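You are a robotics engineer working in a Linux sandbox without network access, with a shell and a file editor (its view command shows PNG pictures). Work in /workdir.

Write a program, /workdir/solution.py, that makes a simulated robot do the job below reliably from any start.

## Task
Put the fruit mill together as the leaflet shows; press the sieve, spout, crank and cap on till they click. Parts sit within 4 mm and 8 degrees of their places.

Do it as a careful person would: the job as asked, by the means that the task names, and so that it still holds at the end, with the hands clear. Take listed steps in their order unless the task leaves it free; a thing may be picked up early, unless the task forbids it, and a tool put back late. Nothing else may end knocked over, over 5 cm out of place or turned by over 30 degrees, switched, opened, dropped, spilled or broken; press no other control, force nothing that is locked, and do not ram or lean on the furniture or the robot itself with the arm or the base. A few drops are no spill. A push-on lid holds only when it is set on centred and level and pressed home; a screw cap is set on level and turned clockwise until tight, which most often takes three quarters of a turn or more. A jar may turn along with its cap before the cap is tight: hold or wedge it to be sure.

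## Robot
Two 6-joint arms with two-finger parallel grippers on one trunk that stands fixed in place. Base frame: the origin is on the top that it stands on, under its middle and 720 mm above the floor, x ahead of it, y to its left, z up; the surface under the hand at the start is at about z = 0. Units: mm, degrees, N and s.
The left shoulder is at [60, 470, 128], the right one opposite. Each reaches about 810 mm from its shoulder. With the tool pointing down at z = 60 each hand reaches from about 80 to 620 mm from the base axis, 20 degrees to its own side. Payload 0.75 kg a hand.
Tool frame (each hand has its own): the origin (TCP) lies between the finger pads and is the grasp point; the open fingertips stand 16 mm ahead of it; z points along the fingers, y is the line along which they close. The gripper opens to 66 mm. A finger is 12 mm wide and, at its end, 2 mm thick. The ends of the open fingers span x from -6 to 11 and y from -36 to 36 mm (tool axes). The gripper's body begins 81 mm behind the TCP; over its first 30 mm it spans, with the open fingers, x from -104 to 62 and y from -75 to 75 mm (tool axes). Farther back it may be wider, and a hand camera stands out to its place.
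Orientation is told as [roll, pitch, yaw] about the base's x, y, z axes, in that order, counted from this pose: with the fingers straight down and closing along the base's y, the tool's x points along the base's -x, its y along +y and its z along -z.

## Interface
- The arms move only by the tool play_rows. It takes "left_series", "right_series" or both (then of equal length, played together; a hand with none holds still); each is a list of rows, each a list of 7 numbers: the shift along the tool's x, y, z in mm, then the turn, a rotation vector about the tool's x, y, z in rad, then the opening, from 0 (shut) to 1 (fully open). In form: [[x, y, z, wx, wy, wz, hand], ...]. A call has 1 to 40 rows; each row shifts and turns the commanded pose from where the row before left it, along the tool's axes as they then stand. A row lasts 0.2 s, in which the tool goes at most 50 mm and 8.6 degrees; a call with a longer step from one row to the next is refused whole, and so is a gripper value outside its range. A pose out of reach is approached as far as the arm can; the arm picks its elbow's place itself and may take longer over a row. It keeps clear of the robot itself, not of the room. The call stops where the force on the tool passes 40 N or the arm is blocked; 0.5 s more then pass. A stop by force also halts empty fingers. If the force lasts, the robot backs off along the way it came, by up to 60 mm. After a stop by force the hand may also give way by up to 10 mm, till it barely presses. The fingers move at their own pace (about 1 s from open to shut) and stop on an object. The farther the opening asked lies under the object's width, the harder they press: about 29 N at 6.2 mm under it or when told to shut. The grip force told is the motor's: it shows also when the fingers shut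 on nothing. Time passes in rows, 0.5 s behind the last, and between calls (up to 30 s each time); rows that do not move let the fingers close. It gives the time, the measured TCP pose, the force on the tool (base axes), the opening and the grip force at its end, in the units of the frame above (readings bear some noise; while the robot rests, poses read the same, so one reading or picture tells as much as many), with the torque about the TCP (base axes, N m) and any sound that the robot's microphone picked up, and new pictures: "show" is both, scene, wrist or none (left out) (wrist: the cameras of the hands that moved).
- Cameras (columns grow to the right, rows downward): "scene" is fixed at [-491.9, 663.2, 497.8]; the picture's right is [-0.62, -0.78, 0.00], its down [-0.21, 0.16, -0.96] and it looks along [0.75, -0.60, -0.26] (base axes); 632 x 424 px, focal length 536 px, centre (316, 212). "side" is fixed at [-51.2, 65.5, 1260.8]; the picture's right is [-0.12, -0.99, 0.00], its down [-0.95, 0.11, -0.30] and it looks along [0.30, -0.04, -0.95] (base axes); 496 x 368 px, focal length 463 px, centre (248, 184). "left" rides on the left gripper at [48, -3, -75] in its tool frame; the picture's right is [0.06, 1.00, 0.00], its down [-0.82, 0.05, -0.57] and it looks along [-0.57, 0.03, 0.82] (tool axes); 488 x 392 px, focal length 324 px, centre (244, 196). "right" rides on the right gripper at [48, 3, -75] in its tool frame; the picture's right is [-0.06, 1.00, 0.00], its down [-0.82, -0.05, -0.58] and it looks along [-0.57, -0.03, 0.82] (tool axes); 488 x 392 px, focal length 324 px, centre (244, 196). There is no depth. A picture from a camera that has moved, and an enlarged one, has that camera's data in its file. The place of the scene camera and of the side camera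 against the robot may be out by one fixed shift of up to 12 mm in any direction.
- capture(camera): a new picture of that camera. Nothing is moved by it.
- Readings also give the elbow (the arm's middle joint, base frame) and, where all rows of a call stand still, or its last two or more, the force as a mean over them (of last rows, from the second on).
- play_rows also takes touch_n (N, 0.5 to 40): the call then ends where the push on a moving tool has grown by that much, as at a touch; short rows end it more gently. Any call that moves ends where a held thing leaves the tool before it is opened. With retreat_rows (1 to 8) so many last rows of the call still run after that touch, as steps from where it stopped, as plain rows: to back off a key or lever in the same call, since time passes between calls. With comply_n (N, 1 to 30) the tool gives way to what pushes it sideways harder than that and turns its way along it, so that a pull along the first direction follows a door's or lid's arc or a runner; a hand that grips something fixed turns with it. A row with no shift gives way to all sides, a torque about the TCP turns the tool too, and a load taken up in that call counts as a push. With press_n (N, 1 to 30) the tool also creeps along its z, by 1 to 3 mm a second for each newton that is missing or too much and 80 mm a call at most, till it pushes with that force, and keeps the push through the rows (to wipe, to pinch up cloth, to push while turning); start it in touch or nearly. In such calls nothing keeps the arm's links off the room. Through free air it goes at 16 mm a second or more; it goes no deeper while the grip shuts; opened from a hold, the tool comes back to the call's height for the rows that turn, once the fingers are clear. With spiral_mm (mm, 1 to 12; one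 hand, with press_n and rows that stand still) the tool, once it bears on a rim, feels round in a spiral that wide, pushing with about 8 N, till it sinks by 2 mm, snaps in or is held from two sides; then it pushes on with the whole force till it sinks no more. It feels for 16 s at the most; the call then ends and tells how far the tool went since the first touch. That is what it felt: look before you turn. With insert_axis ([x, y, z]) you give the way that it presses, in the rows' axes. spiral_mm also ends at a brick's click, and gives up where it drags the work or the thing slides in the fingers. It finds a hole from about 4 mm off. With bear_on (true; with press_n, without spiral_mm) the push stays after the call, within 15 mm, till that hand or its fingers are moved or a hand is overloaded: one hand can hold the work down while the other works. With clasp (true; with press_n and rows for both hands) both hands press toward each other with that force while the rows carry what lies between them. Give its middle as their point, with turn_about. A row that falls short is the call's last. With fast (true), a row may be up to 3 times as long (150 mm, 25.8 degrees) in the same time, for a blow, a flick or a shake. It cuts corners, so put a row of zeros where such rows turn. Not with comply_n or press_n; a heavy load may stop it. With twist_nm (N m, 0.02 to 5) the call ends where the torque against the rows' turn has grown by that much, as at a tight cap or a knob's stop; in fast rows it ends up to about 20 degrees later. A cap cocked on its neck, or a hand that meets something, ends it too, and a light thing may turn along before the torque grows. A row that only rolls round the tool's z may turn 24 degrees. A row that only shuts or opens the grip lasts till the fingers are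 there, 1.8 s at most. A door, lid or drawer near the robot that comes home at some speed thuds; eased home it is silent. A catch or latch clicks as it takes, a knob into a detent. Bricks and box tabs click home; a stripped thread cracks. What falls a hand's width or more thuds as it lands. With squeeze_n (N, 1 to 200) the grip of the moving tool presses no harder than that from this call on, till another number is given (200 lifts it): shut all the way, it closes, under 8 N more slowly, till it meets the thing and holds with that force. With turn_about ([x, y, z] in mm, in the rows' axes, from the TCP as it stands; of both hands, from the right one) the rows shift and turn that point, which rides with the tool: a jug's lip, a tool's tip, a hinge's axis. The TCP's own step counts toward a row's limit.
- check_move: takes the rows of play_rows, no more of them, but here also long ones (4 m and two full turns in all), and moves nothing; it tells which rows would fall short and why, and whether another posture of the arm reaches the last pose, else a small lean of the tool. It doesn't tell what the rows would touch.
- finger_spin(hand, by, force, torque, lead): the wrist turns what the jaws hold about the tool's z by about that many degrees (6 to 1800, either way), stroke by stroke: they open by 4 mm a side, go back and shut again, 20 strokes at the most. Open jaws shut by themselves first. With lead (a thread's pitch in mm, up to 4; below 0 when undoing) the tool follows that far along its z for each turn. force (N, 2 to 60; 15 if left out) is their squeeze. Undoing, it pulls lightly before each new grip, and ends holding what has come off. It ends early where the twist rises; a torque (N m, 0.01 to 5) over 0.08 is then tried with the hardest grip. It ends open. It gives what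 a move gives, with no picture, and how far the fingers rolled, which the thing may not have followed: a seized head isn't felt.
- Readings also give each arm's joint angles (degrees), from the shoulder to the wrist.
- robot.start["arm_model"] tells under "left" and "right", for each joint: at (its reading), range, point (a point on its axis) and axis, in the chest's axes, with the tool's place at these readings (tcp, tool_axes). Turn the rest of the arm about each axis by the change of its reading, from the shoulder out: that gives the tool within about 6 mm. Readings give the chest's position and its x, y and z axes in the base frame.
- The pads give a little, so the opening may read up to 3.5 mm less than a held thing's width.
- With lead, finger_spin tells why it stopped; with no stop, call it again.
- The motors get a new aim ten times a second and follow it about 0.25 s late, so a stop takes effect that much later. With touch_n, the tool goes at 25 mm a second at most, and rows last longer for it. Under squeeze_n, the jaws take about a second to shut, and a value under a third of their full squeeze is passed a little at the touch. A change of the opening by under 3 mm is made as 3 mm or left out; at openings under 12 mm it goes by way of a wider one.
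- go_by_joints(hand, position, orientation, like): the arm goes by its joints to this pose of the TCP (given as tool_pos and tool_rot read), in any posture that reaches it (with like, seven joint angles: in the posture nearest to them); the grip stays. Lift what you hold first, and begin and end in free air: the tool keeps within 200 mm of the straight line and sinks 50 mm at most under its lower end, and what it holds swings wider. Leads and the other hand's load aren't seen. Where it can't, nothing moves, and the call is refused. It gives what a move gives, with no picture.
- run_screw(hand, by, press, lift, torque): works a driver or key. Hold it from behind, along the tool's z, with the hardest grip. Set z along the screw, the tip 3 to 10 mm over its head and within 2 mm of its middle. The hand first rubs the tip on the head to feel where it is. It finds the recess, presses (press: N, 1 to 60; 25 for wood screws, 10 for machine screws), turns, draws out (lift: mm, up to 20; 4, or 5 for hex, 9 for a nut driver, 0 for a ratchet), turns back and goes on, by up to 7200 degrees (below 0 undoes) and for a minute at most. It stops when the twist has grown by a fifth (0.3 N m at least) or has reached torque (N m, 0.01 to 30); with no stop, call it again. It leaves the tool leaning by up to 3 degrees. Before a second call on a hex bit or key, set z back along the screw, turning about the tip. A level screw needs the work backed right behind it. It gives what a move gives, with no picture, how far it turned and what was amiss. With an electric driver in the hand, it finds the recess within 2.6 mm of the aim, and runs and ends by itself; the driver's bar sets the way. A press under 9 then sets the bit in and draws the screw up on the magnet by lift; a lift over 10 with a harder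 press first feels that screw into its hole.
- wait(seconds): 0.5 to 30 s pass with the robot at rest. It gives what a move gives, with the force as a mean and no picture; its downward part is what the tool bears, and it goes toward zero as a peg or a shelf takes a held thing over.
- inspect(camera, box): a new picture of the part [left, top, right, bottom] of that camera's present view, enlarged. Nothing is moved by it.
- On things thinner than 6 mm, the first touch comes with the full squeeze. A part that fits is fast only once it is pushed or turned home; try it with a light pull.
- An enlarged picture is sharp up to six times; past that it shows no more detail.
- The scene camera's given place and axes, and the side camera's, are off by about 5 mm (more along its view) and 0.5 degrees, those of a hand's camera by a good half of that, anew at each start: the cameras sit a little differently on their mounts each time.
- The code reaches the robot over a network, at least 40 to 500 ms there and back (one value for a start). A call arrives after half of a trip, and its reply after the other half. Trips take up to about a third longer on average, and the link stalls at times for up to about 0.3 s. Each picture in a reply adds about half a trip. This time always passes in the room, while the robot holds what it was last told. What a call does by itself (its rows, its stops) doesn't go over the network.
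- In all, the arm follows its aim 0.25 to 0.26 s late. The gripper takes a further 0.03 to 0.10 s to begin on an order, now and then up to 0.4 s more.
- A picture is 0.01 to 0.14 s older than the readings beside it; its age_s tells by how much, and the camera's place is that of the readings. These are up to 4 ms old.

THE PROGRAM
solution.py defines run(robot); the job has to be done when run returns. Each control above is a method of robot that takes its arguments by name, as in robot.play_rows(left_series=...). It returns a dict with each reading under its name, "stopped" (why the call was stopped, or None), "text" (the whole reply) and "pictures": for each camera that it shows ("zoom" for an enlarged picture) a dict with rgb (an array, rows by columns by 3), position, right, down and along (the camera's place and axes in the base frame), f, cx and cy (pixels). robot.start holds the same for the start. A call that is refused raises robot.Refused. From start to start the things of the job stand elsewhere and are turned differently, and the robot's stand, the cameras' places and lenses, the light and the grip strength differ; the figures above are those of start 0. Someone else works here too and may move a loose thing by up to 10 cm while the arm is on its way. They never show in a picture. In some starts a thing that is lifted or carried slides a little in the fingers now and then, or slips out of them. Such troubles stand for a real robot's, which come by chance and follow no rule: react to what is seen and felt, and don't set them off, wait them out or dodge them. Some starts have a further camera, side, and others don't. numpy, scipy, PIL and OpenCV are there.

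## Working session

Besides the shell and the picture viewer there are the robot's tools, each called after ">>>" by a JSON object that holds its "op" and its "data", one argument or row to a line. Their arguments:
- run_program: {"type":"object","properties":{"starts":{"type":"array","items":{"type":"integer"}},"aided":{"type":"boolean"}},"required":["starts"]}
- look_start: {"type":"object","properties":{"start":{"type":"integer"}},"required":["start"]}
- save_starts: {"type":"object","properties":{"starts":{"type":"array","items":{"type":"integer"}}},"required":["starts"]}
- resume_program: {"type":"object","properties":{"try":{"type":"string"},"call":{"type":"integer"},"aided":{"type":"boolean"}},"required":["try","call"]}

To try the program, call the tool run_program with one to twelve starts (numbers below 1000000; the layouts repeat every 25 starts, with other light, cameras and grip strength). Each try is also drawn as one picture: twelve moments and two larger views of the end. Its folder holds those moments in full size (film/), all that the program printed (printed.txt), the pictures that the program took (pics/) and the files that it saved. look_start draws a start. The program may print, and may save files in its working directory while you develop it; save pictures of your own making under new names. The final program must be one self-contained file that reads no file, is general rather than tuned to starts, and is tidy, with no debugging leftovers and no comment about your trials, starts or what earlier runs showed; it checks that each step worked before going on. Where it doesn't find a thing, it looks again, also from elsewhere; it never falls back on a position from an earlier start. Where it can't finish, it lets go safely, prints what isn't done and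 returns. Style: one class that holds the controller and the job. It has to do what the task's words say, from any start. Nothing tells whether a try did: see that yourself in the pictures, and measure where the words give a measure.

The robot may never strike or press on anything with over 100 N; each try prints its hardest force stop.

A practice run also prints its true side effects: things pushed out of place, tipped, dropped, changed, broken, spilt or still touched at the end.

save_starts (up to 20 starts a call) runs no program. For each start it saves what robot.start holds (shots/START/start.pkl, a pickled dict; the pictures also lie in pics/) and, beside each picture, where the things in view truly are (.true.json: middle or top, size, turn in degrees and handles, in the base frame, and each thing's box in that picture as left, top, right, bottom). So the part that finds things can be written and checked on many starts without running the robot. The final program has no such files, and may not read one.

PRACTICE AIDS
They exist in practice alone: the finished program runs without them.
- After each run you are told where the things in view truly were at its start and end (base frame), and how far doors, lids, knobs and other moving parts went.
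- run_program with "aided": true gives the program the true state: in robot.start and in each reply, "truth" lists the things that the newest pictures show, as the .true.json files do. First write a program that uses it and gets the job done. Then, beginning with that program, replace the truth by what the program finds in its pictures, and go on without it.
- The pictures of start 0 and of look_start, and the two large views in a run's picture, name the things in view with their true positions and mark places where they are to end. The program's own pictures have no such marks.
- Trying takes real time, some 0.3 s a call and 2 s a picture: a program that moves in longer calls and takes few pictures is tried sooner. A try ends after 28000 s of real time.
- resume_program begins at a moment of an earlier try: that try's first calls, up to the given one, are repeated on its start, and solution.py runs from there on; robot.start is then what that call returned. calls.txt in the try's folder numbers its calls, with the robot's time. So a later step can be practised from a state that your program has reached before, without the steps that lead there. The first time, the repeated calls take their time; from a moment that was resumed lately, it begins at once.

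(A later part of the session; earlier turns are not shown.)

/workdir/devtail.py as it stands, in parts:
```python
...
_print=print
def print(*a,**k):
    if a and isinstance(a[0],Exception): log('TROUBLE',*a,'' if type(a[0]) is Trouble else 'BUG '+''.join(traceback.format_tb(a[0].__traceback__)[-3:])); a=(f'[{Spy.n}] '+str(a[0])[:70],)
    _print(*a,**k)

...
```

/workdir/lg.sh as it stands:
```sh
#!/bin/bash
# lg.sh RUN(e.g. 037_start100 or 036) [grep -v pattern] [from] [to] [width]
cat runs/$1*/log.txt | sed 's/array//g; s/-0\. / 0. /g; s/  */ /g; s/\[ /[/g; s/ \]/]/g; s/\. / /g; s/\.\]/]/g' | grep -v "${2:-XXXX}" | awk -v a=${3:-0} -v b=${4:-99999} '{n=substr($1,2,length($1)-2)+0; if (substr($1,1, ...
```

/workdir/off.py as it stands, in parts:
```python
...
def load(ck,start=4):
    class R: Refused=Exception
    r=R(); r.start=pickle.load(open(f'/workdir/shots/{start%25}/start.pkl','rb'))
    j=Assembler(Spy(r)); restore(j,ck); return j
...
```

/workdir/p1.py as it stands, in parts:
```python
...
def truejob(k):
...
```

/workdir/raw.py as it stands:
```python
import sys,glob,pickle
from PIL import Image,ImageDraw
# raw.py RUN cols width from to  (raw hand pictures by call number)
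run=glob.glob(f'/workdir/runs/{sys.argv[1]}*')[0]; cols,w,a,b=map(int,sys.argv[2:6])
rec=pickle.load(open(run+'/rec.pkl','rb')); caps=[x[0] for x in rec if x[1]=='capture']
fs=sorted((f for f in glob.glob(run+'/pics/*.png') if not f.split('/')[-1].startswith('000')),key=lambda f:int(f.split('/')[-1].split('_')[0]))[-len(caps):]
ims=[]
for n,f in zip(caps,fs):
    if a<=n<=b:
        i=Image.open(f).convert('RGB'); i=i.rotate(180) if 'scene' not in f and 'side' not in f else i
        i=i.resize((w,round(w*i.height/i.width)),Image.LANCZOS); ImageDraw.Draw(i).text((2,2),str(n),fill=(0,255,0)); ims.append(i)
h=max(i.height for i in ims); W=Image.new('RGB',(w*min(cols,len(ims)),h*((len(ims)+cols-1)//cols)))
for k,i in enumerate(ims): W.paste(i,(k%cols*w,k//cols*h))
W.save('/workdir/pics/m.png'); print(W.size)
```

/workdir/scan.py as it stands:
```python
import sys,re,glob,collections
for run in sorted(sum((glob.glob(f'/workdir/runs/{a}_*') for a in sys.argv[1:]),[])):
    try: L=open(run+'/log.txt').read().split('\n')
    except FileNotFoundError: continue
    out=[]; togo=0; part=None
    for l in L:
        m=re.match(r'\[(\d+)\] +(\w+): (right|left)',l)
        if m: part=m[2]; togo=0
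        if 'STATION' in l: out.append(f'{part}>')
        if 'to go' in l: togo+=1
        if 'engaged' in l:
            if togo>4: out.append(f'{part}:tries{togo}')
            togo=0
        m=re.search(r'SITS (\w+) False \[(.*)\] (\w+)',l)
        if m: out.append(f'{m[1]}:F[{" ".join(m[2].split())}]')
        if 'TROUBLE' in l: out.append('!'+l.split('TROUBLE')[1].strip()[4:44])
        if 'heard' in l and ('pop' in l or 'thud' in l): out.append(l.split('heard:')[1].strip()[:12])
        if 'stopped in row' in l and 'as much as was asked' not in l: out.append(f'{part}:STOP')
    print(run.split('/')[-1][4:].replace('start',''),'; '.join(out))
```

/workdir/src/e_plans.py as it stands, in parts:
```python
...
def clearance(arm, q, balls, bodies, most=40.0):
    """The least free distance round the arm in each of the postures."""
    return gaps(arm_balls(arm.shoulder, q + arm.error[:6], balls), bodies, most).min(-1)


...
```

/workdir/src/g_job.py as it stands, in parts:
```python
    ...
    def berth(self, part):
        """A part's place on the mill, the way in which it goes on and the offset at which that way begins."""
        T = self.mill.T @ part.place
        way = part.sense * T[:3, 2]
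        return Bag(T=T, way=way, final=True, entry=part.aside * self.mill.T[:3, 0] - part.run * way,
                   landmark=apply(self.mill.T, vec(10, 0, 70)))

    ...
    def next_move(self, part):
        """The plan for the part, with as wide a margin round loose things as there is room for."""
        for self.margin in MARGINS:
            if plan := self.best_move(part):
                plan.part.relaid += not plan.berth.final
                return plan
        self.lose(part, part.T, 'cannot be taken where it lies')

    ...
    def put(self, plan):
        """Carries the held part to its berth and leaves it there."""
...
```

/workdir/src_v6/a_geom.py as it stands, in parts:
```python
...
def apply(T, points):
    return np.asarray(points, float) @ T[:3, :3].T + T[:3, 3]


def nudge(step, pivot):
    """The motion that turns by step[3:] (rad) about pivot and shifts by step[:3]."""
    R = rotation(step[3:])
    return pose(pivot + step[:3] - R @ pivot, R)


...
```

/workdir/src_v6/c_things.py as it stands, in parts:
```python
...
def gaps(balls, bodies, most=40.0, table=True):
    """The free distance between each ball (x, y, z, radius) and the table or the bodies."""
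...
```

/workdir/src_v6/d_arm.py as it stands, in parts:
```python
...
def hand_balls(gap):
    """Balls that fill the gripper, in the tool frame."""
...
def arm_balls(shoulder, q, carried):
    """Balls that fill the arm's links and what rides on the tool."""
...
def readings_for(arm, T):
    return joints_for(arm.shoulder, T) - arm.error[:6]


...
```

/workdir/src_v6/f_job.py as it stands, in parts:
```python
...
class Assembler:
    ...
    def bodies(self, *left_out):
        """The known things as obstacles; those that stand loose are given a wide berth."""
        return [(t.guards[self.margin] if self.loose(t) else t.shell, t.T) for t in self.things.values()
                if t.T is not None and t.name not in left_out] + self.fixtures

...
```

>>> {"op": "run_program", "data": {
  "starts": [237,238,239,240,241,243]
}}

```text
start 237: the program ran to its end; ended at 1043 s after 428 calls; force stops 0; side effects: none; picture: runs/065_start237/film.png
truly, at the start (base frame, mm): pulp bowl middle [393.0, -213.0, 24.0], turned -27.0 degrees; peel cup middle [186.0, -151.0, 26.0], turned -83.0 degrees; auger middle [93.0, 63.0, 40.0], turned -94.0 degrees; mill seal middle [261.0, 142.0, 40.0], turned -11.0 degrees; brass collar middle [248.0, 87.0, 40.0], turned -123.0 degrees; hopper middle [450.0, -463.0, 31.0], turned -143.0 degrees; pusher middle [15.0, -269.0, 49.0], turned -125.0 degrees; cone sieve middle [172.0, 116.0, 40.0], turned 90.0 degrees; peel spout middle [175.0, 15.0, 40.0], turned 90.0 degrees; crank middle [302.0, 14.0, 41.0], turned 2.0 degrees; crank cap middle [328.0, 99.0, 40.0], turned 95.0 degrees; leaflet middle [584.0, 552.0, 133.0], turned -90.0 degrees; press handle middle [365.0, 362.0, 17.0], turned -90.0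 degrees; cross beam middle [440.0, 322.0, 31.0], turned -90.0 degrees; drain disc middle [280.0, 372.0, 13.0], turned -90.0 degrees; spindle middle [285.0, 257.0, 65.0], turned -90.0 degrees
truly, at the end (base frame, mm): pulp bowl middle [304.0, -217.0, 32.0], turned -110.0 degrees; peel cup middle [305.0, -293.0, 34.0], turned 26.0 degrees; auger middle [305.0, -156.0, 104.0], turned -180.0 degrees; mill seal middle [305.0, -167.0, 104.0], turned 1.0 degrees; brass collar middle [305.0, -94.0, 103.0], turned -180.0 degrees; hopper middle [306.0, -136.0, 168.0], turned -152.0 degrees; pusher middle [306.0, -135.0, 186.0], turned -155.0 degrees; cone sieve middle [305.0, -214.0, 105.0], turned 0.0 degrees; peel spout middle [305.0, -264.0, 105.0], turned 19.0 degrees; crank middle [304.0, -56.0, 72.0], turned -2.0 degrees; crank cap middle [305.0, -63.0, 104.0], turned -180.0 degrees; hopper holder middle [315.0, -441.0, 11.0], turned -78.0 degrees; spindle middle [285.0, 257.0, 65.0], turned -90.0 degrees; drain disc middle [280.0, 372.0, 13.0], turned -90.0 degrees; press handle middle [365.0, 362.0, 17.0], turned -90.0 degrees; parts board middle [318.0, 322.0, 20.0], turned -90.0 degrees
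The mill is put together.
calls 428 real 783

start 238: the program ran to its end; ended at 1095 s after 435 calls; force stops 0; side effects: none; picture: runs/065_start238/film.png
truly, at the start (base frame, mm): pulp bowl middle [127.0, -192.0, 24.0], turned -80.0 degrees; peel cup middle [210.0, -341.0, 26.0], turned -30.0 degrees; auger middle [177.0, 84.0, 40.0], turned -100.0 degrees; mill seal middle [352.0, 147.0, 40.0], turned -17.0 degrees; brass collar middle [333.0, 93.0, 40.0], turned -128.0 degrees; hopper middle [396.0, -346.0, 37.0], turned 89.0 degrees; pusher middle [438.0, -116.0, 49.0], turned -65.0 degrees; cone sieve middle [260.0, 129.0, 40.0], turned 85.0 degrees; peel spout middle [254.0, 28.0, 40.0], turned 84.0 degrees; crank middle [381.0, 15.0, 41.0], turned -4.0 degrees; crank cap middle [414.0, 97.0, 40.0], turned 90.0 degrees; spindle middle [285.0, 257.0, 65.0], turned -90.0 degrees; drying rack middle [305.0, 75.0, 17.0], turned -94.0 degrees; wing nut middle [200.0, 254.0, 19.0], turned -90.0 degrees; wing nut middle [365.0, 254.0, 19.0], turned -90.0 degrees; leaflet middle [584.0, -160.0, 133.0], turned -90.0 degrees
truly, at the end (base frame, mm): pulp bowl middle [307.0, -216.0, 32.0], turned -64.0 degrees; peel cup middle [305.0, -291.0, 34.0], turned 19.0 degrees; auger middle [305.0, -156.0, 104.0], turned 180.0 degrees; mill seal middle [305.0, -167.0, 104.0], turned 1.0 degrees; brass collar middle [305.0, -94.0, 104.0], turned -180.0 degrees; hopper middle [304.0, -136.0, 168.0], turned 112.0 degrees; pusher middle [303.0, -137.0, 186.0], turned -156.0 degrees; cone sieve middle [305.0, -214.0, 105.0], turned 3.0 degrees; peel spout middle [305.0, -264.0, 105.0], turned 3.0 degrees; crank middle [304.0, -56.0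, 72.0], turned -3.0 degrees; crank cap middle [305.0, -63.0, 104.0], turned -179.0 degrees; spindle middle [285.0, 257.0, 65.0], turned -90.0 degrees; drain disc middle [280.0, 372.0, 13.0], turned -90.0 degrees; hopper holder middle [375.0, -455.0, 11.0], turned -90.0 degrees; press handle middle [365.0, 362.0, 17.0], turned -90.0 degrees; washer middle [195.0, 382.0, 19.0], turned -90.0 degrees
The mill is put together.
calls 435 real 800

start 239: the program ran to its end; ended at 923 s after 420 calls; force stops 0; side effects: none; picture: runs/065_start239/film.png
truly, at the start (base frame, mm): pulp bowl middle [414.0, -315.0, 24.0], turned 94.0 degrees; peel cup middle [213.0, -438.0, 26.0], turned 21.0 degrees; auger middle [136.0, -5.0, 40.0], turned -72.0 degrees; mill seal middle [261.0, 131.0, 40.0], turned 11.0 degrees; brass collar middle [270.0, 75.0, 40.0], turned -100.0 degrees; hopper middle [219.0, -347.0, 31.0], turned -62.0 degrees; pusher middle [543.0, -403.0, 49.0], turned 23.0 degrees; cone sieve middle [189.0, 73.0, 40.0], turned 113.0 degrees; peel spout middle [230.0, -19.0, 40.0], turned 112.0 degrees; crank middle [348.0, 29.0, 41.0], turned 24.0 degrees; crank cap middle [339.0, 117.0, 40.0], turned 118.0 degrees; spindle middle [285.0, 257.0, 65.0], turned -90.0 degrees; drain disc middle [280.0, 372.0, 13.0], turned -90.0 degrees; press handle middle [365.0, 362.0, 17.0], turned -90.0 degrees; washer middle [195.0, 382.0, 19.0], turned -90.0 degrees; parts board middle [317.0, 322.0, 20.0], turned -90.0 degrees
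truly, at the end (base frame, mm): pulp bowl middle [304.0, -216.0, 32.0], turned 168.0 degrees; peel cup middle [305.0, -291.0, 34.0], turned 87.0 degrees; auger middle [305.0, -156.0, 104.0], turned 180.0 degrees; mill seal middle [305.0, -167.0, 104.0], turned -180.0 degrees; brass collar middle [305.0, -94.0, 104.0], turned 180.0 degrees; hopper middle [305.0, -135.0, 168.0], turned -172.0 degrees; pusher middle [306.0, -135.0, 186.0], turned 13.0 degrees; cone sieve middle [305.0, -214.0, 105.0], turned 0.0 degrees; peel spout middle [305.0, -264.0, 105.0], turned 2.0 degrees; crank middle [304.0, -56.0, 72.0], turned -2.0 degrees; crank cap middle [305.0, -63.0, 104.0], turned -175.0 degrees; spindle middle [285.0, 257.0, 65.0], turned -90.0 degrees; drain disc middle [280.0, 372.0, 13.0], turned -90.0 degrees; press handle middle [365.0, 362.0, 17.0], turned -90.0 degrees; hopper holder middle [375.0, -455.0, 11.0], turned -90.0 degrees; washer middle [195.0, 382.0, 19.0], turned -90.0 degrees
The mill is put together.
calls 420 real 740

start 240: the program ran to its end; ended at 1296 s after 489 calls; force stops 0; side effects: none; picture: runs/065_start240/film.png
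truly, at the start (base frame, mm): pulp bowl middle [113.0, -228.0, 24.0], turned -69.0 degrees; peel cup middle [168.0, -103.0, 26.0], turned -48.0 degrees; auger middle [236.0, 101.0, 40.0], turned -96.0 degrees; mill seal middle [406.0, 176.0, 40.0], turned -13.0 degrees; brass collar middle [391.0, 121.0, 40.0], turned -124.0 degrees; hopper middle [305.0, -310.0, 45.0], turned 135.0 degrees; pusher middle [487.0, -203.0, 16.0], turned 100.0 degrees; cone sieve middle [316.0, 151.0, 40.0], turned 89.0 degrees; peel spout middle [317.0, 50.0, 40.0], turned 88.0 degrees; crank middle [444.0, 47.0, 41.0], turned 0.0 degrees; crank cap middle [471.0, 131.0, 40.0], turned 94.0 degrees; spindle middle [335.0, 257.0, 65.0], turned -90.0 degrees; drying rack middle [364.0, 100.0, 17.0], turned -90.0 degrees; wing nut middle [250.0, 254.0, 19.0], turned -90.0 degrees; wing nut middle [415.0, 254.0, 19.0], turned -90.0 degrees; washer middle [245.0, 317.0, 19.0], turned -90.0 degrees
truly, at the end (base frame, mm): pulp bowl middle [355.0, -217.0, 32.0], turned -49.0 degrees; peel cup middle [354.0, -294.0, 34.0], turned -142.0 degrees; auger middle [355.0, -156.0, 104.0], turned 180.0 degrees; mill seal middle [355.0, -167.0, 104.0], turned -180.0 degrees; brass collar middle [355.0, -94.0, 104.0], turned 180.0 degrees; hopper middle [354.0, -136.0, 168.0], turned -144.0 degrees; pusher middle [353.0, -136.0, 186.0], turned -169.0 degrees; cone sieve middle [355.0, -214.0, 105.0], turned 180.0 degrees; peel spout middle [355.0, -264.0, 105.0], turned 2.0 degrees; crank middle [354.0, -56.0, 72.0], turned -4.0 degrees; crank cap middle [355.0, -63.0, 104.0], turned -172.0 degrees; washer middle [245.0, 382.0, 19.0], turned -90.0 degrees; spindle middle [335.0, 257.0, 65.0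], turned -90.0 degrees; drain disc middle [330.0, 372.0, 13.0], turned -90.0 degrees; press handle middle [415.0, 362.0, 17.0], turned -90.0 degrees; hopper holder middle [425.0, -455.0, 11.0], turned -90.0 degrees
The mill is put together.
calls 489 real 932

start 241: the program ran to its end; ended at 983 s after 424 calls; force stops 0; side effects: none; picture: runs/065_start241/film.png
truly, at the start (base frame, mm): pulp bowl middle [226.0, -429.0, 24.0], turned -86.0 degrees; peel cup middle [201.0, -155.0, 26.0], turned 80.0 degrees; auger middle [143.0, 42.0, 40.0], turned -96.0 degrees; mill seal middle [313.0, 115.0, 40.0], turned -13.0 degrees; brass collar middle [298.0, 60.0, 40.0], turned -125.0 degrees; hopper middle [404.0, -344.0, 45.0], turned 170.0 degrees; pusher middle [124.0, -306.0, 49.0], turned -179.0 degrees; cone sieve middle [223.0, 91.0, 40.0], turned 88.0 degrees; peel spout middle [222.0, -10.0, 40.0], turned 88.0 degrees; crank middle [350.0, -15.0, 41.0], turned -1.0 degrees; crank cap middle [378.0, 69.0, 40.0], turned 93.0 degrees; drain disc middle [330.0, 322.0, 13.0], turned -90.0 degrees; spindle middle [335.0, 207.0, 65.0], turned -90.0 degrees; press handle middle [415.0, 312.0, 17.0], turned -90.0 degrees; press basket middle [295.0, 687.0, 38.0], turned -90.0 degrees; washer middle [245.0, 267.0, 19.0], turned -90.0 degrees
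truly, at the end (base frame, mm): pulp bowl middle [354.0, -264.0, 32.0], turned -26.0 degrees; peel cup middle [355.0, -341.0, 34.0], turned -130.0 degrees; auger middle [355.0, -206.0, 104.0], turned -180.0 degrees; mill seal middle [355.0, -217.0, 104.0], turned 180.0 degrees; brass collar middle [355.0, -144.0, 104.0], turned 180.0 degrees; hopper middle [354.0, -186.0, 168.0], turned 120.0 degrees; pusher middle [353.0, -186.0, 186.0], turned 81.0 degrees; cone sieve middle [355.0, -264.0, 105.0], turned 0.0 degrees; peel spout middle [355.0, -314.0, 105.0], turned 4.0 degrees; crank middle [356.0, -106.0, 72.0], turned -174.0 degrees; crank cap middle [355.0, -113.0, 104.0], turned 0.0 degrees; hopper holder middle [425.0, -505.0, 11.0], turned -90.0 degrees; drain disc middle [330.0, 322.0, 13.0], turned -90.0 degrees; spindle middle [335.0, 207.0, 65.0], turned -90.0 degrees; press handle middle [415.0, 312.0, 17.0], turned -90.0 degrees; washer middle [245.0, 267.0, 19.0], turned -90.0 degrees
The mill is put together.
calls 424 real 741

start 243: the program ran to its end; ended at 1164 s after 524 calls; force stops 5, the hardest at 50 N; side effects: none; picture: runs/065_start243/film.png
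truly, at the start (base frame, mm): pulp bowl middle [151.0, -276.0, 24.0], turned -126.0 degrees; peel cup middle [270.0, -323.0, 26.0], turned 46.0 degrees; auger middle [180.0, -59.0, 40.0], turned -94.0 degrees; mill seal middle [348.0, 20.0, 40.0], turned -11.0 degrees; brass collar middle [334.0, -35.0, 40.0], turned -122.0 degrees; hopper middle [230.0, -578.0, 37.0], turned 61.0 degrees; pusher middle [346.0, -449.0, 57.0], turned 131.0 degrees; cone sieve middle [258.0, -6.0, 40.0], turned 90.0 degrees; peel spout middle [262.0, -107.0, 40.0], turned 90.0 degrees; crank middle [389.0, -107.0, 41.0], turned 2.0 degrees; crank cap middle [414.0, -23.0, 40.0], turned 95.0 degrees; press basket middle [295.0, 587.0, 38.0], turned -90.0 degrees; leaflet middle [588.0, -306.0, 133.0], turned -88.0 degrees; juice beaker middle [250.0, 677.0, 21.0], turned -90.0 degrees; juice pan middle [441.0, 602.0, 12.0], turned -90.0 degrees; washer middle [245.0, 232.0, 19.0], turned -90.0 degrees
truly, at the end (base frame, mm): pulp bowl middle [355.0, -368.0, 32.0], turned -86.0 degrees; peel cup middle [354.0, -442.0, 34.0], turned -104.0 degrees; auger middle [355.0, -306.0, 104.0], turned -180.0 degrees; mill seal middle [355.0, -317.0, 104.0], turned -1.0 degrees; brass collar middle [355.0, -244.0, 104.0], turned 180.0 degrees; hopper middle [355.0, -287.0, 168.0], turned 25.0 degrees; pusher middle [355.0, -288.0, 186.0], turned -15.0 degrees; cone sieve middle [355.0, -364.0, 105.0], turned 16.0 degrees; peel spout middle [355.0, -414.0, 105.0], turned 3.0 degrees; crank middle [354.0, -206.0, 72.0], turned -5.0 degrees; crank cap middle [355.0, -213.0, 104.0], turned -171.0 degrees; press basket middle [295.0, 587.0, 38.0], turned -90.0 degrees; juice beaker middle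 [250.0, 677.0, 21.0], turned -90.0 degrees; hopper holder middle [425.0, -605.0, 11.0], turned -90.0 degrees; juice pan middle [441.0, 602.0, 12.0], turned -90.0 degrees; washer middle [245.0, 232.0, 19.0], turned -90.0 degrees
[101] the right arm was stopped: stopped in row 10 (right hand): the force o
[106] the right arm was stopped: stopped in row 20 (right hand): the force o
The mill is put together.
calls 524 real 888
```

```bash
cd /workdir && python3 scan.py 065 | cut -c1-420; ./lg.sh 065_start243 "tint" | awk -F'[][]' '$2>=40 && $2<=150' | grep -v "match mill" | cut -c1-230 | head -90
```

```text
237 pusher:F[3.7 3.5 0.9]
238 
239 spout:tries7; hopper>
240 hopper>; auger:F[5.2 1.3 1.5]; crank:tries7; pusher>
241 hopper>; crank:tries5
243 pusher>; bowl:STOP; bowl:STOP; bowl:STOP; bowl:STOP; !right arm was stopped: stopped in row 10; bowl:STOP; bowl:STOP; !right arm was stopped: stopped in row 20; bowl:STOP; bowl:tries9; bowl:F[2.6 3.1 4.5]; auger:F[12.4 1.6 0.6]; spout:tries5
[41] checkpoint survey
[41] SURVEY mill [355 -277 0] [0 -1 -0] mill [355 -354 76] leaflet [575 -470 134] rack [302 -50 16] holder [426 -599 10] bowl [148 -272 23] cup [267 -319 26] hopper [230 -575 36] pusher [345 -444 58]
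[41] pusher: right cost 3.7 g0.0 w24.6 d6.0 pick z[0 0 -1] x[0.3 -0.9 0] put z[0 0 -1] x[-1 0 0] STATION [230 -460 0] z[0 0 1]
[42] grip 42.6 -> 42.8 0.1
[45] match pusher 0.49 189 [0.2 -4.8 2] [0.1 0 0]
[46] approach 0.5/-0.7
[47] match pusher 0.47 212 [0.1 -0.4 0.7] [0.2 -0.2 0]
[48] approach 0.3/0.6
[49] grip 0 -> 24.5 32.8
[50] match pusher 0.44 215 [0.1 -0.4 0.4] [0.5 -1 0]
[52] match pusher 0.43 215 [0 0 -0] [0.1 0.1 0]
[52] PUT pusher [230 -460 0]
[54] match pusher 0.46 208 [0 0 -2.5] [0.9 0.3 0]
[56] approach 1.1/-2.5 0.8/-0.1
[58] grip 31.6 -> 32.0 0.2
[60] grip 66.0 -> 66.0 0.0
[61] match pusher 0.53 191 [-3.6 0 0.5] [-0.2 0.6 0]
[61] bowl: right cost 1.3 g0.0 w3.2 d9.0 pick z[0 0 -1] x[0.2 1 0] put z[0 0 -1] x[0 -1 0]
[62] grip 21.2 -> 21.4 0.1
[64] match bowl 0.57 201 [3.8 -1.5 1.3] [-0.3 0.2 0]
[65] approach 1.3/0.1
[66] match bowl 0.55 166 [-0.1 -0.1 0.3] [-0.2 0 0]
[67] approach 0.2/0.7
[68] grip 0 -> 2.0 33.5
[69] match bowl 0.43 113 [0.7 1.1 -2.1] [-0.7 0.6 -0.4]
[71] match bowl 0.38 110 [-0.3 -0.2 1.5] [-3 1.2 0.1]
[71] PUT bowl final
[74] match bowl 0.33 110 [0.2 0.1 0.6] [1.7 -0.5 0]
[74] to go 19.5
[75] approach 0.5/1.1
[76] match bowl 0.34 103 [0 0.2 0.4] [0.8 0 -0.2]
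[76] to go 14.7
[79] approach 0.6/-0.6 1.2/0.2 0.3/0.2
[81] match bowl 0.35 107 [0.5 1.7 2.8] [2.7 -0.6 0.5]
[81] to go 9.5
[85] approach 2.7/3.1 2.3/2.5 2.3/2.5 2.2/2.4
[86] REPLY stopped in row 5 (right hand): the force on the tool passed its limit at 50 N (the readings are from after the stop); the commanded pose is now the measured one stopped in row 5 (right hand
[87] match bowl 0.36 105 [0 -0.3 -0.3] [-0.1 -0.3 -0.1]
[87] to go 8.9
[91] approach 1.5/2.1 1.7/2.1 1.7/2.0 2.0/2.0
[92] REPLY stopped in row 4 (right hand): the force on the tool passed its limit at 48 N (the readings are from after the stop); the commanded pose is now the measured one stopped in row 4 (right hand
[93] match bowl 0.36 101 [0.1 0 -0.1] [0.3 0.3 -0.1]
[93] to go 8.8
[97] approach 2.8/1.0 0.8/0.6 0.7/0.6 0.7/0.0
[98] REPLY stopped in row 6 (right hand): the force on the tool passed its limit at 42 N (the readings are from after the stop); the commanded pose is now the measured one stopped in row 6 (right hand
[99] match bowl 0.36 102 [-0.3 -0.4 -0.6] [-0.8 -0.7 0.1]
[99] to go 6.8
[101] REPLY stopped in row 10 (right hand): the force on the tool passed its limit at 42 N (the readings are from after the stop); the commanded pose is now the measured one stopped in row 10 (right h
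[101] TROUBLE the right arm was stopped: stopped in row 10 (right hand): the force on the tool passed its limit at 42 N (the readings are from after the stop); the commanded pose is now the measured o
[101] checkpoint trouble101
[102] grip 0 -> 2.0 33.1
[103] match bowl 0.31 91 [-0.3 -1.4 -1.4] [0.8 -0.7 -0.4]
[104] PUT bowl final
[104] RESTATE [1 1 0.2 1.4 -1.1 -1.3] True
[105] restated [0 0.2 0.1 0 0 0.1]
[106] REPLY stopped in row 20 (right hand): the force on the tool passed its limit at 47 N (the readings are from after the stop); the commanded pose is now the measured one stopped in row 20 (right h
[106] TROUBLE the right arm was stopped: stopped in row 20 (right hand): the force on the tool passed its limit at 47 N (the readings are from after the stop); the commanded pose is now the measured o
[106] checkpoint trouble106
[107] grip 0 -> 1.7 33.4
[108] match bowl 0.31 91 [0 -0.1 -0.3] [0.3 1.1 0.1]
[108] PUT bowl final
[108] RESTATE [0 0.7 0.2 0 0 0] True
[109] restated [0 0.2 0 0 0 0.1]
[111] match bowl 0.3 93 [0.1 0.4 -0.5] [0.5 1 0]
[111] to go 11.7
[113] approach 2.1/-1.7 1.0/-0.6
[114] match bowl 0.0 0 [0 0 0] [0 0 0]
[114] match bowl 0.0 0 [0 0 0] [0 0 0]
[114] match bowl 0.0 0 [0 0 0] [0 0 0]
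[114] match bowl 0.0 0 [0 0 0] [0 0 0]
[114] match bowl 0.0 0 [0 0 0] [0 0 0]
[114] match bowl 0.0 0 [0 0 0] [0 0 0]
[114] match bowl 0.0 0 [0 0 0] [0 0 0]
[114] match bowl 0.0 0 [0 0 0] [0 0 0]
[114] match bowl 0.0 0 [0 0 0] [0 0 0]
[114] match bowl 0.0 0 [0 0 -0] [0 0 0]
[114] to go 10.7
[115] approach 0.5/0.6
[117] match bowl 0.0 0 [0 0 0] [0 0 0]
[117] match bowl 0.0 0 [0 0 0] [0 0 0]
[117] match bowl 0.0 0 [0 0 0] [0 0 0]
[117] match bowl 0.0 0 [0 0 0] [0 0 0]
[117] match bowl 0.0 0 [0 0 0] [0 0 0]
[117] match bowl 0.0 0 [0 0 0] [0 0 0]
[117] match bowl 0.0 0 [0 0 0] [0 0 0]
[117] match bowl 0.0 0 [0 0 -0] [0 0 0]
[117] match bowl 0.0 0 [0 0 0] [0 0 0]
[117] match bowl 0.0 0 [0 0 -0] [0 0 0]
[117] to go 4.8
[117] engaged 4 at [0 0 4.8] rot [0.6 0.1 -0.2] aim [0.7 -1.2 -3.8] F [-1 3 10] gap 2.0
```

```bash
cd /workdir && python3 raw.py 065_start243 4 400 74 125; ./lg.sh 065_start243 "tint" | awk -F'[][]' '$2>=70 && $2<=160' | grep  "match mill\|SITS\|bowl:\|engaged" | cut -c1-130; python3 - <<'E'
import pickle
for n,k,a,r in pickle.load(open('/workdir/runs/065_start243/rec.pkl','rb')):
    if 75<=n<=113 and k!='capture': print(n,k,r['right_tool_pos'],r['right_tool_rot'],r['right_ft_force'],r['right_torque'],r['right_joint angles'])
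E
```

```text
(1600, 1284)
[74] match mill 0.54 82 [-0.7 0.1 0.6] [0 0 0.1]
[76] match mill 0.62 56 [-0.7 0.5 0.2] [0 0 0.1]
[81] match mill 0.47 99 [-0.8 1.6 -0.6] [-0.1 0 0.1]
[87] match mill 0.56 61 [-1.1 0.4 0.2] [0 0 0.1]
[93] match mill 0.58 63 [-1 0.3 0.4] [0 0 0]
[99] match mill 0.56 59 [-1.2 0.5 0] [0 0 0.1]
[111] match mill 0.51 90 [1 0.2 -0.9] [0 0 0.1]
[114] match mill 0.56 42 [0.6 -0.1 0.4] [0 0.1 -0.1]
[117] match mill 0.55 34 [0.6 0 0.4] [0 0.1 0]
[117] engaged 4 at [0 0 4.8] rot [0.6 0.1 -0.2] aim [0.7 -1.2 -3.8] F [-1 3 10] gap 2.0
[121] match mill 0.61 140 [0.4 0 0.7] [0 0.1 0]
[123] match mill 0.49 700 [0.2 0.2 0.1] [0 0.1 0]
[125] match mill 0.5 700 [-0.5 -0.4 0.2] [0 -0.1 -0.1]
[125] SITS bowl False [2.6 3.1 4.5] False
[125] bowl: right cost 5.3 g0.0 w3.2 d9.0 pick z[0 0.1 -1] x[0.2 1 0.1] put z[0 0 -1] x[0.2 1 0]
[136] match mill 0.47 76 [0.9 0.3 0.6] [0 0 -0.1]
[141] match mill 0.47 108 [0.8 -0.3 0.7] [0.1 0 0]
[141] engaged 4 at [0 0 1.1] rot [2.4 0.1 0] aim [-0.2 0.9 -0.8] F [-1 0 4] gap 3.1
[145] match mill 0.54 290 [0.3 0 0.9] [0.2 0 0]
[147] match mill 0.53 700 [-0.5 0.2 0.3] [-0.1 0 0]
[149] match mill 0.53 700 [-0.3 -0.3 0.2] [0 -0.1 -0.1]
[149] SITS bowl True [0.4 1.7 0.1] False
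75 play_rows [316.3, -364.2, 69.9] [1.0, 7.3, 92.9] [0.3, 1.2, 4.4] [-0.09, 0.27, -0.05] [27.0, -4.0, 0.0, 127.0, -7.2, 61.1, -62.2]
77 play_rows [316.8, -362.8, 61.9] [0.9, 8.2, 92.4] [0.7, -0.4, 4.0] [0.09, -0.06, -0.06] [27.7, -2.6, 0.0, 127.4, -8.2, 59.9, -60.2]
78 play_rows [315.9, -363.7, 62.7] [1.0, 8.4, 92.5] [-2.2, -1.7, 3.1] [0.02, -0.03, -0.09] [27.7, -2.8, 0.0, 127.4, -8.3, 60.2, -60.4]
79 play_rows [316.1, -363.1, 62.6] [0.9, 8.4, 92.8] [-1.2, -0.4, 3.4] [0.0, 0.04, -0.08] [27.8, -2.8, 0.0, 127.5, -8.4, 60.0, -60.5]
80 play_rows [317.6, -362.9, 60.4] [0.5, 8.4, 92.7] [-1.8, -4.1, 10.9] [0.34, -0.13, -0.02] [27.9, -2.5, 0.0, 127.6, -8.6, 59.3, -60.2]
82 play_rows [317.6, -364.6, 61.9] [1.2, 11.0, 92.2] [-2.3, -3.3, 11.4] [0.11, -0.06, -0.05] [28.9, -1.7, 0.0, 126.5, -10.7, 61.6, -57.7]
83 play_rows [316.5, -365.0, 61.2] [1.1, 11.1, 92.4] [0.3, -5.3, 20.5] [0.83, -0.32, -0.24] [29.0, -1.7, 0.0, 126.8, -10.7, 61.3, -57.6]
84 play_rows [316.7, -365.1, 61.4] [1.3, 11.1, 92.6] [-4.7, -9.6, 22.9] [1.4, -0.66, -0.1] [28.9, -1.6, 0.0, 126.6, -10.7, 61.6, -58.0]
85 play_rows [316.4, -365.0, 61.3] [1.3, 11.0, 92.4] [-5.2, -9.7, 24.2] [1.14, -0.83, -0.04] [29.0, -1.7, 0.0, 126.7, -10.6, 61.5, -57.8]
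86 play_rows [316.6, -365.0, 61.1] [1.2, 10.9, 92.5] [0.5, 1.1, 5.7] [0.12, -0.57, 0.13] [28.9, -1.7, 0.0, 126.8, -10.6, 61.3, -57.9]
88 play_rows [317.7, -364.9, 62.1] [1.7, 10.9, 92.5] [-7.3, -9.7, 12.4] [0.49, -0.42, -0.12] [28.7, -1.4, 0.0, 126.2, -10.3, 62.0, -58.3]
89 play_rows [317.9, -365.0, 62.1] [1.7, 11.0, 92.6] [-4.3, -13.0, 21.4] [1.04, -0.69, -0.04] [28.7, -1.3, 0.0, 126.1, -10.3, 62.0, -58.4]
90 play_rows [318.0, -364.9, 62.1] [1.8, 10.9, 92.6] [-5.6, -12.6, 27.2] [1.28, -0.78, -0.08] [28.6, -1.3, 0.0, 126.1, -10.2, 62.0, -58.5]
91 play_rows [318.2, -364.8, 61.9] [1.6, 10.8, 92.6] [-4.5, -12.8, 24.9] [1.28, -0.71, -0.04] [28.6, -1.4, 0.0, 126.2, -10.2, 61.8, -58.5]
92 play_rows [318.2, -364.7, 61.9] [1.5, 10.7, 92.7] [1.9, 1.9, 4.3] [-0.03, -0.29, 0.09] [28.6, -1.4, 0.0, 126.3, -10.2, 61.6, -58.6]
94 play_rows [317.5, -364.7, 61.2] [1.2, 10.8, 92.4] [-4.2, -12.4, 23.3] [1.52, -0.91, -0.16] [28.8, -1.6, 0.0, 126.7, -10.4, 61.3, -58.0]
95 play_rows [315.5, -365.3, 60.9] [1.3, 11.3, 92.6] [-0.1, -11.3, 22.0] [1.12, -0.49, -0.21] [29.2, -1.7, 0.0, 126.9, -10.9, 61.4, -57.6]
96 play_rows [314.5, -365.3, 61.1] [1.6, 11.3, 92.6] [0.4, -8.6, 26.6] [0.65, -0.34, -0.18] [29.2, -1.7, 0.0, 126.9, -10.7, 61.8, -57.7]
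97 play_rows [315.4, -365.2, 60.2] [1.2, 11.3, 92.7] [1.7, -10.0, 20.3] [0.68, -0.34, -0.29] [29.2, -1.7, 0.0, 127.1, -10.9, 61.2, -57.6]
98 play_rows [316.7, -365.4, 59.5] [0.9, 11.0, 93.4] [2.0, 1.6, 4.1] [0.1, -0.28, 0.04] [29.1, -1.8, 0.0, 127.3, -11.0, 60.6, -58.4]
100 play_rows [314.5, -365.0, 61.5] [2.6, 10.8, 92.7] [-6.4, -15.0, 31.4] [1.46, -1.17, -0.12] [28.6, -1.4, 0.0, 126.3, -9.7, 62.5, -58.9]
101 play_rows [314.7, -364.9, 61.6] [2.7, 10.5, 92.7] [2.2, 1.5, 5.1] [-0.03, -0.04, 0.0] [28.4, -1.4, 0.0, 126.3, -9.4, 62.5, -59.2]
102 play_rows [314.8, -364.9, 61.7] [2.6, 10.5, 92.7] [1.4, 1.4, 2.6] [-0.05, -0.09, 0.0] [28.4, -1.4, 0.0, 126.3, -9.4, 62.5, -59.2]
104 play_rows [310.2, -382.8, 66.7] [1.8, 4.8, 94.2] [6.3, 3.9, -1.1] [-0.17, 0.2, -0.04] [22.2, -6.2, 0.0, 130.1, -4.7, 59.5, -69.5]
105 go_by_joints [309.4, -383.4, 64.4] [2.3, 5.0, 94.3] [-1.5, -0.4, 6.3] [0.04, -0.21, -0.01] [22.2, -5.8, 0.0, 130.2, -4.7, 59.5, -69.5]
106 play_rows [342.0, -379.7, 74.3] [2.8, 5.3, 15.8] [-4.4, -1.6, 1.3] [0.33, -0.3, 0.23] [15.9, -0.4, 0.0, 121.6, 3.1, 64.1, -1.4]
107 play_rows [342.2, -380.2, 74.2] [2.7, 5.2, 16.0] [0.2, 0.0, -0.2] [0.04, 0.26, -0.03] [15.9, -0.4, 0.0, 121.6, 3.0, 64.0, -1.5]
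109 go_by_joints [340.3, -380.6, 70.5] [2.7, 5.9, 16.1] [0.7, 0.8, 2.8] [-0.06, 0.11, 0.01] [15.9, 0.1, 0.0, 121.9, 3.0, 64.0, -1.6]
110 play_rows [387.1, -380.8, 62.6] [0.6, 7.1, -57.2] [-5.4, -1.7, 4.0] [-0.24, 0.28, 0.06] [11.2, 6.1, 0.0, 116.0, 7.9, 60.2, 64.3]
112 play_rows [390.0, -349.9, 63.8] [2.9, 5.7, -56.7] [-0.8, -0.4, 2.1] [-0.01, -0.11, -0.05] [16.4, 6.1, 0.0, 115.6, 7.5, 57.4, 69.1]
113 play_rows [390.7, -350.7, 65.0] [3.1, 5.6, -56.2] [2.3, 1.1, 3.6] [-0.09, 0.18, 0.02] [16.3, 6.0, 0.0, 115.5, 7.5, 57.4, 68.6]
```

View /workdir/pics/m.png

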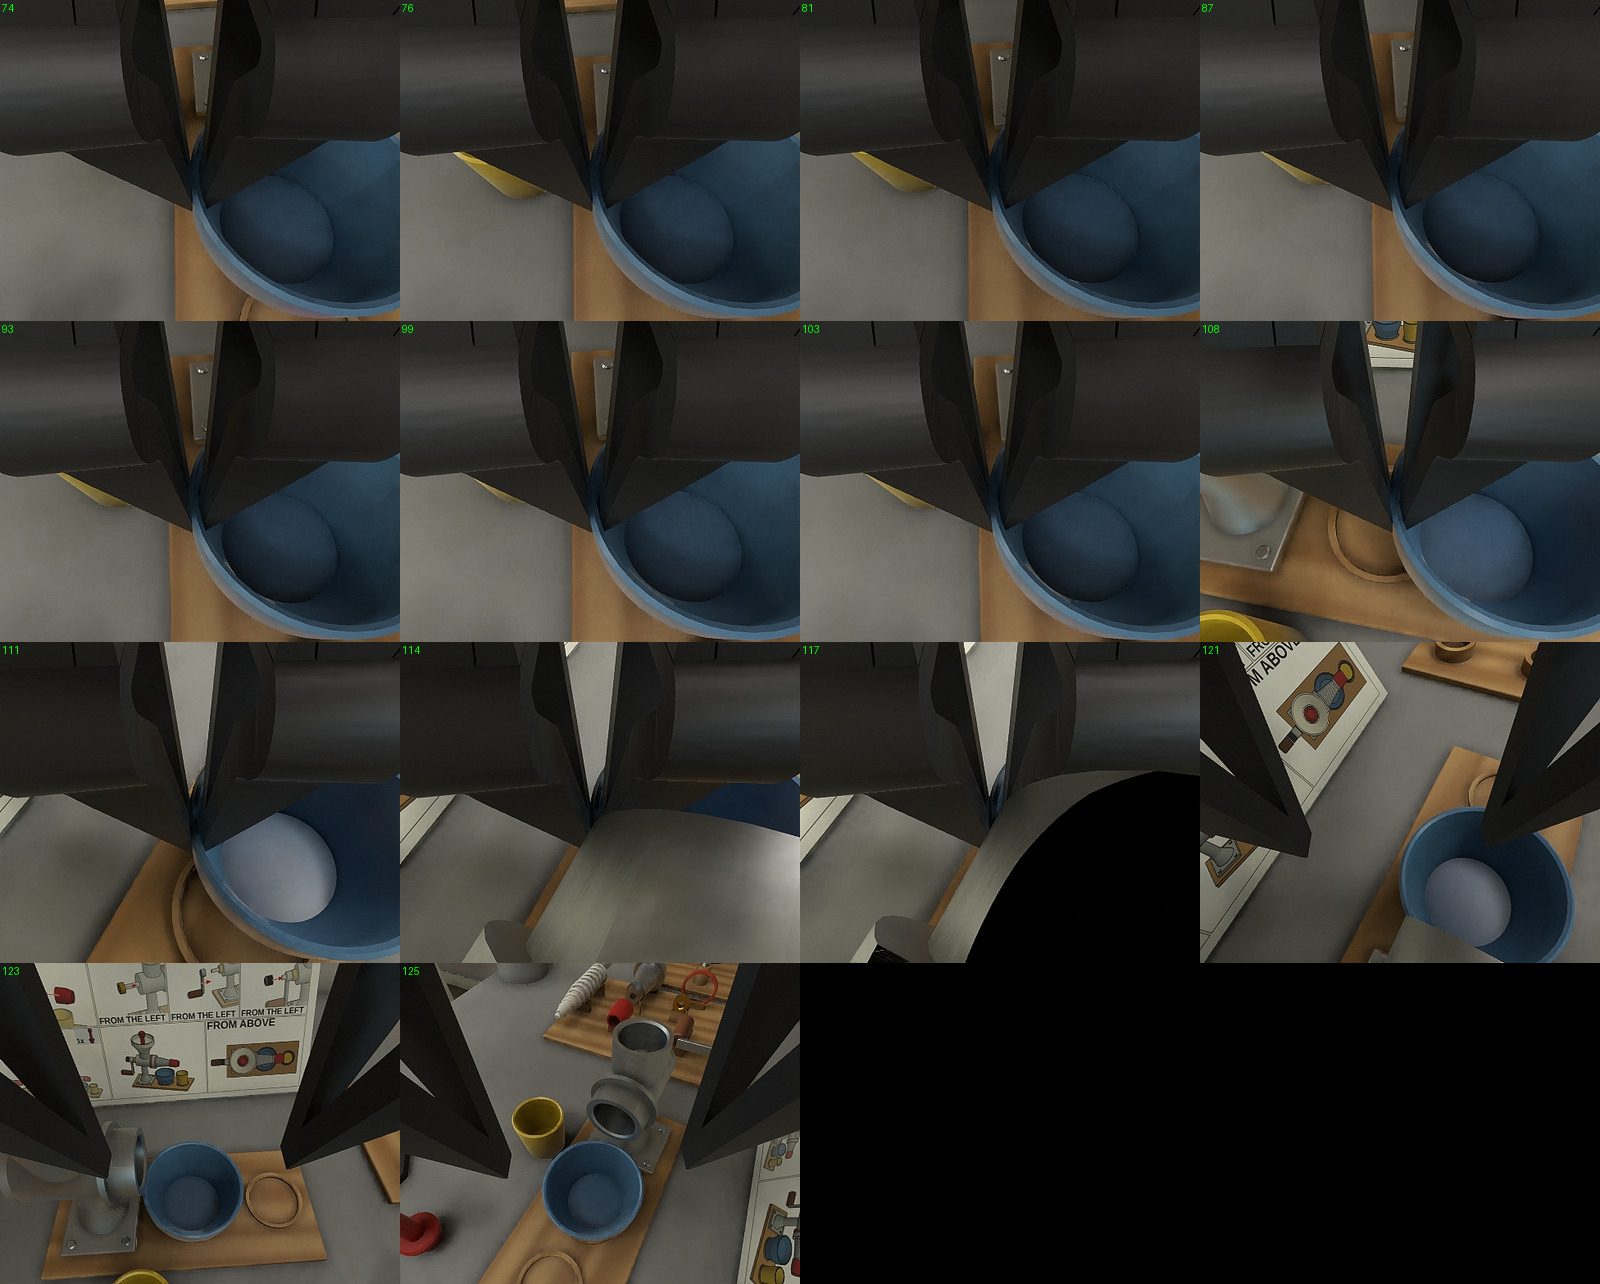

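```bash
cd /workdir && cat > p4.py <<'E'
exec(open('/workdir/p1.py').read().split("if __name__")[0])
for k in (18,4,1,13):
    j=truejob(k); out=[]
    for part in j.parts:
        for n in range(4):
            p=j.next_move(part); p.part.T=p.berth.T
            if p.berth.final: break
        part.done=True; B=hand_balls(p.grasp.width); B=B[B[:,2]<-25]; bodies=j.bodies(part.name)
        c=lambda S: float(clearance(p.arm,readings_for(p.arm,S),B,bodies))
        lead=apply(p.berth.T,part.lead)
        out.append(f'{part.name} {c(p.put):.0f}/{min(c(nudge(np.r_[0,0,0,np.radians(s)*p.put[:3,1]],lead)@p.put) for s in (5,-5)):.0f}')
    _print(k,*out)
j=load('/workdir/runs/065_start243/ck_trouble101.pkl',18); a=j.arms['right']; B=hand_balls(2)
g=gaps(arm_balls(a.shoulder,a.q+a.error[:6],B),j.bodies()); _print(g.min(),B[g.argmin()] if g.argmin()<len(B) else g.argmin(),np.degrees(a.error[:6]))
E
python3 p4.py; sed -n 108,135p src/d_arm.py
```

```text
18 bowl 3/-2 cup 10/-6 auger 17/12 seal 19/17 sieve 22/20 spout 26/26 collar 19/18 crank 11/11 cap 21/19 hopper 40/40 pusher 40/40
4 bowl 3/-2 cup 10/-6 auger 17/12 seal 21/21 sieve 22/20 spout 26/26 collar 17/16 crank 11/11 cap 15/12 hopper 40/40 pusher 40/40
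1 bowl 3/-2 cup 10/-6 auger 21/17 seal 21/20 sieve 22/20 spout 26/26 collar 22/21 crank 16/16 cap 31/31 hopper 40/40 pusher 40/38
13 bowl 3/-2 cup 5/-0 auger 21/17 seal 21/20 sieve 22/20 spout 26/26 collar 22/21 crank 16/16 cap 29/29 hopper 40/40 pusher 40/40
-2.2077474388845424 [ -78.    0. -121.   27.] [-0.81 -0.03  0.16  2.36 -0.26  0.53]
def arm_balls(shoulder, q, carried):
    """Balls that fill the arm's links and what rides on the tool."""
    T, points, _ = chain(shoulder, q)
    base, elbow, wrist = (points[..., k, None, :] for k in (0, 2, 3))
    links = np.concatenate([base + (elbow - base) * np.linspace(0.7, 1, 3)[:, None],
                            elbow + (wrist - elbow) * np.linspace(0.15, 0.85, 6)[:, None]], -2)
    return np.concatenate([moved(T, carried), np.concatenate([links, 0 * links[..., :1] + 38], -1)], -2)


def make_arm(side, start):
    aim = read_pose(start, side)
    shoulder = np.add(start['chest position'], start['arm_model'][side]['point'][1])
    return Bag(side=side, shoulder=shoulder, aim=aim, q=joints_for(shoulder, aim), opening=1.0, gap=WIDEST,
               mount=inverse(aim) @ make_view(start['pictures'][side]).T, error=np.zeros(12),
               expected=np.zeros(12), spread=np.r_[np.radians([1.5, 1.5, 1.5, 4, 4, 4]), [3] * 3, [0.006] * 3],
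               lag=np.zeros(6), force=np.zeros(3), load=None, grip=None, grasp=None, plan=None, refuge=None, sure=True,
               shunned=[], adrift=False)


def tool_pose(arm, q=None):
    """Where the tool truly is, as far as known. The first six errors are those of the joints' readings."""
    return chain(arm.shoulder, (arm.q if q is None else q) + arm.error[:6])[0]


def camera_pose(arm, q):
    """The last six errors are those of the camera's mount, about the fingertips."""
    return tool_pose(arm, q) @ nudge(arm.error[6:], FINGERTIP) @ arm.mount
```

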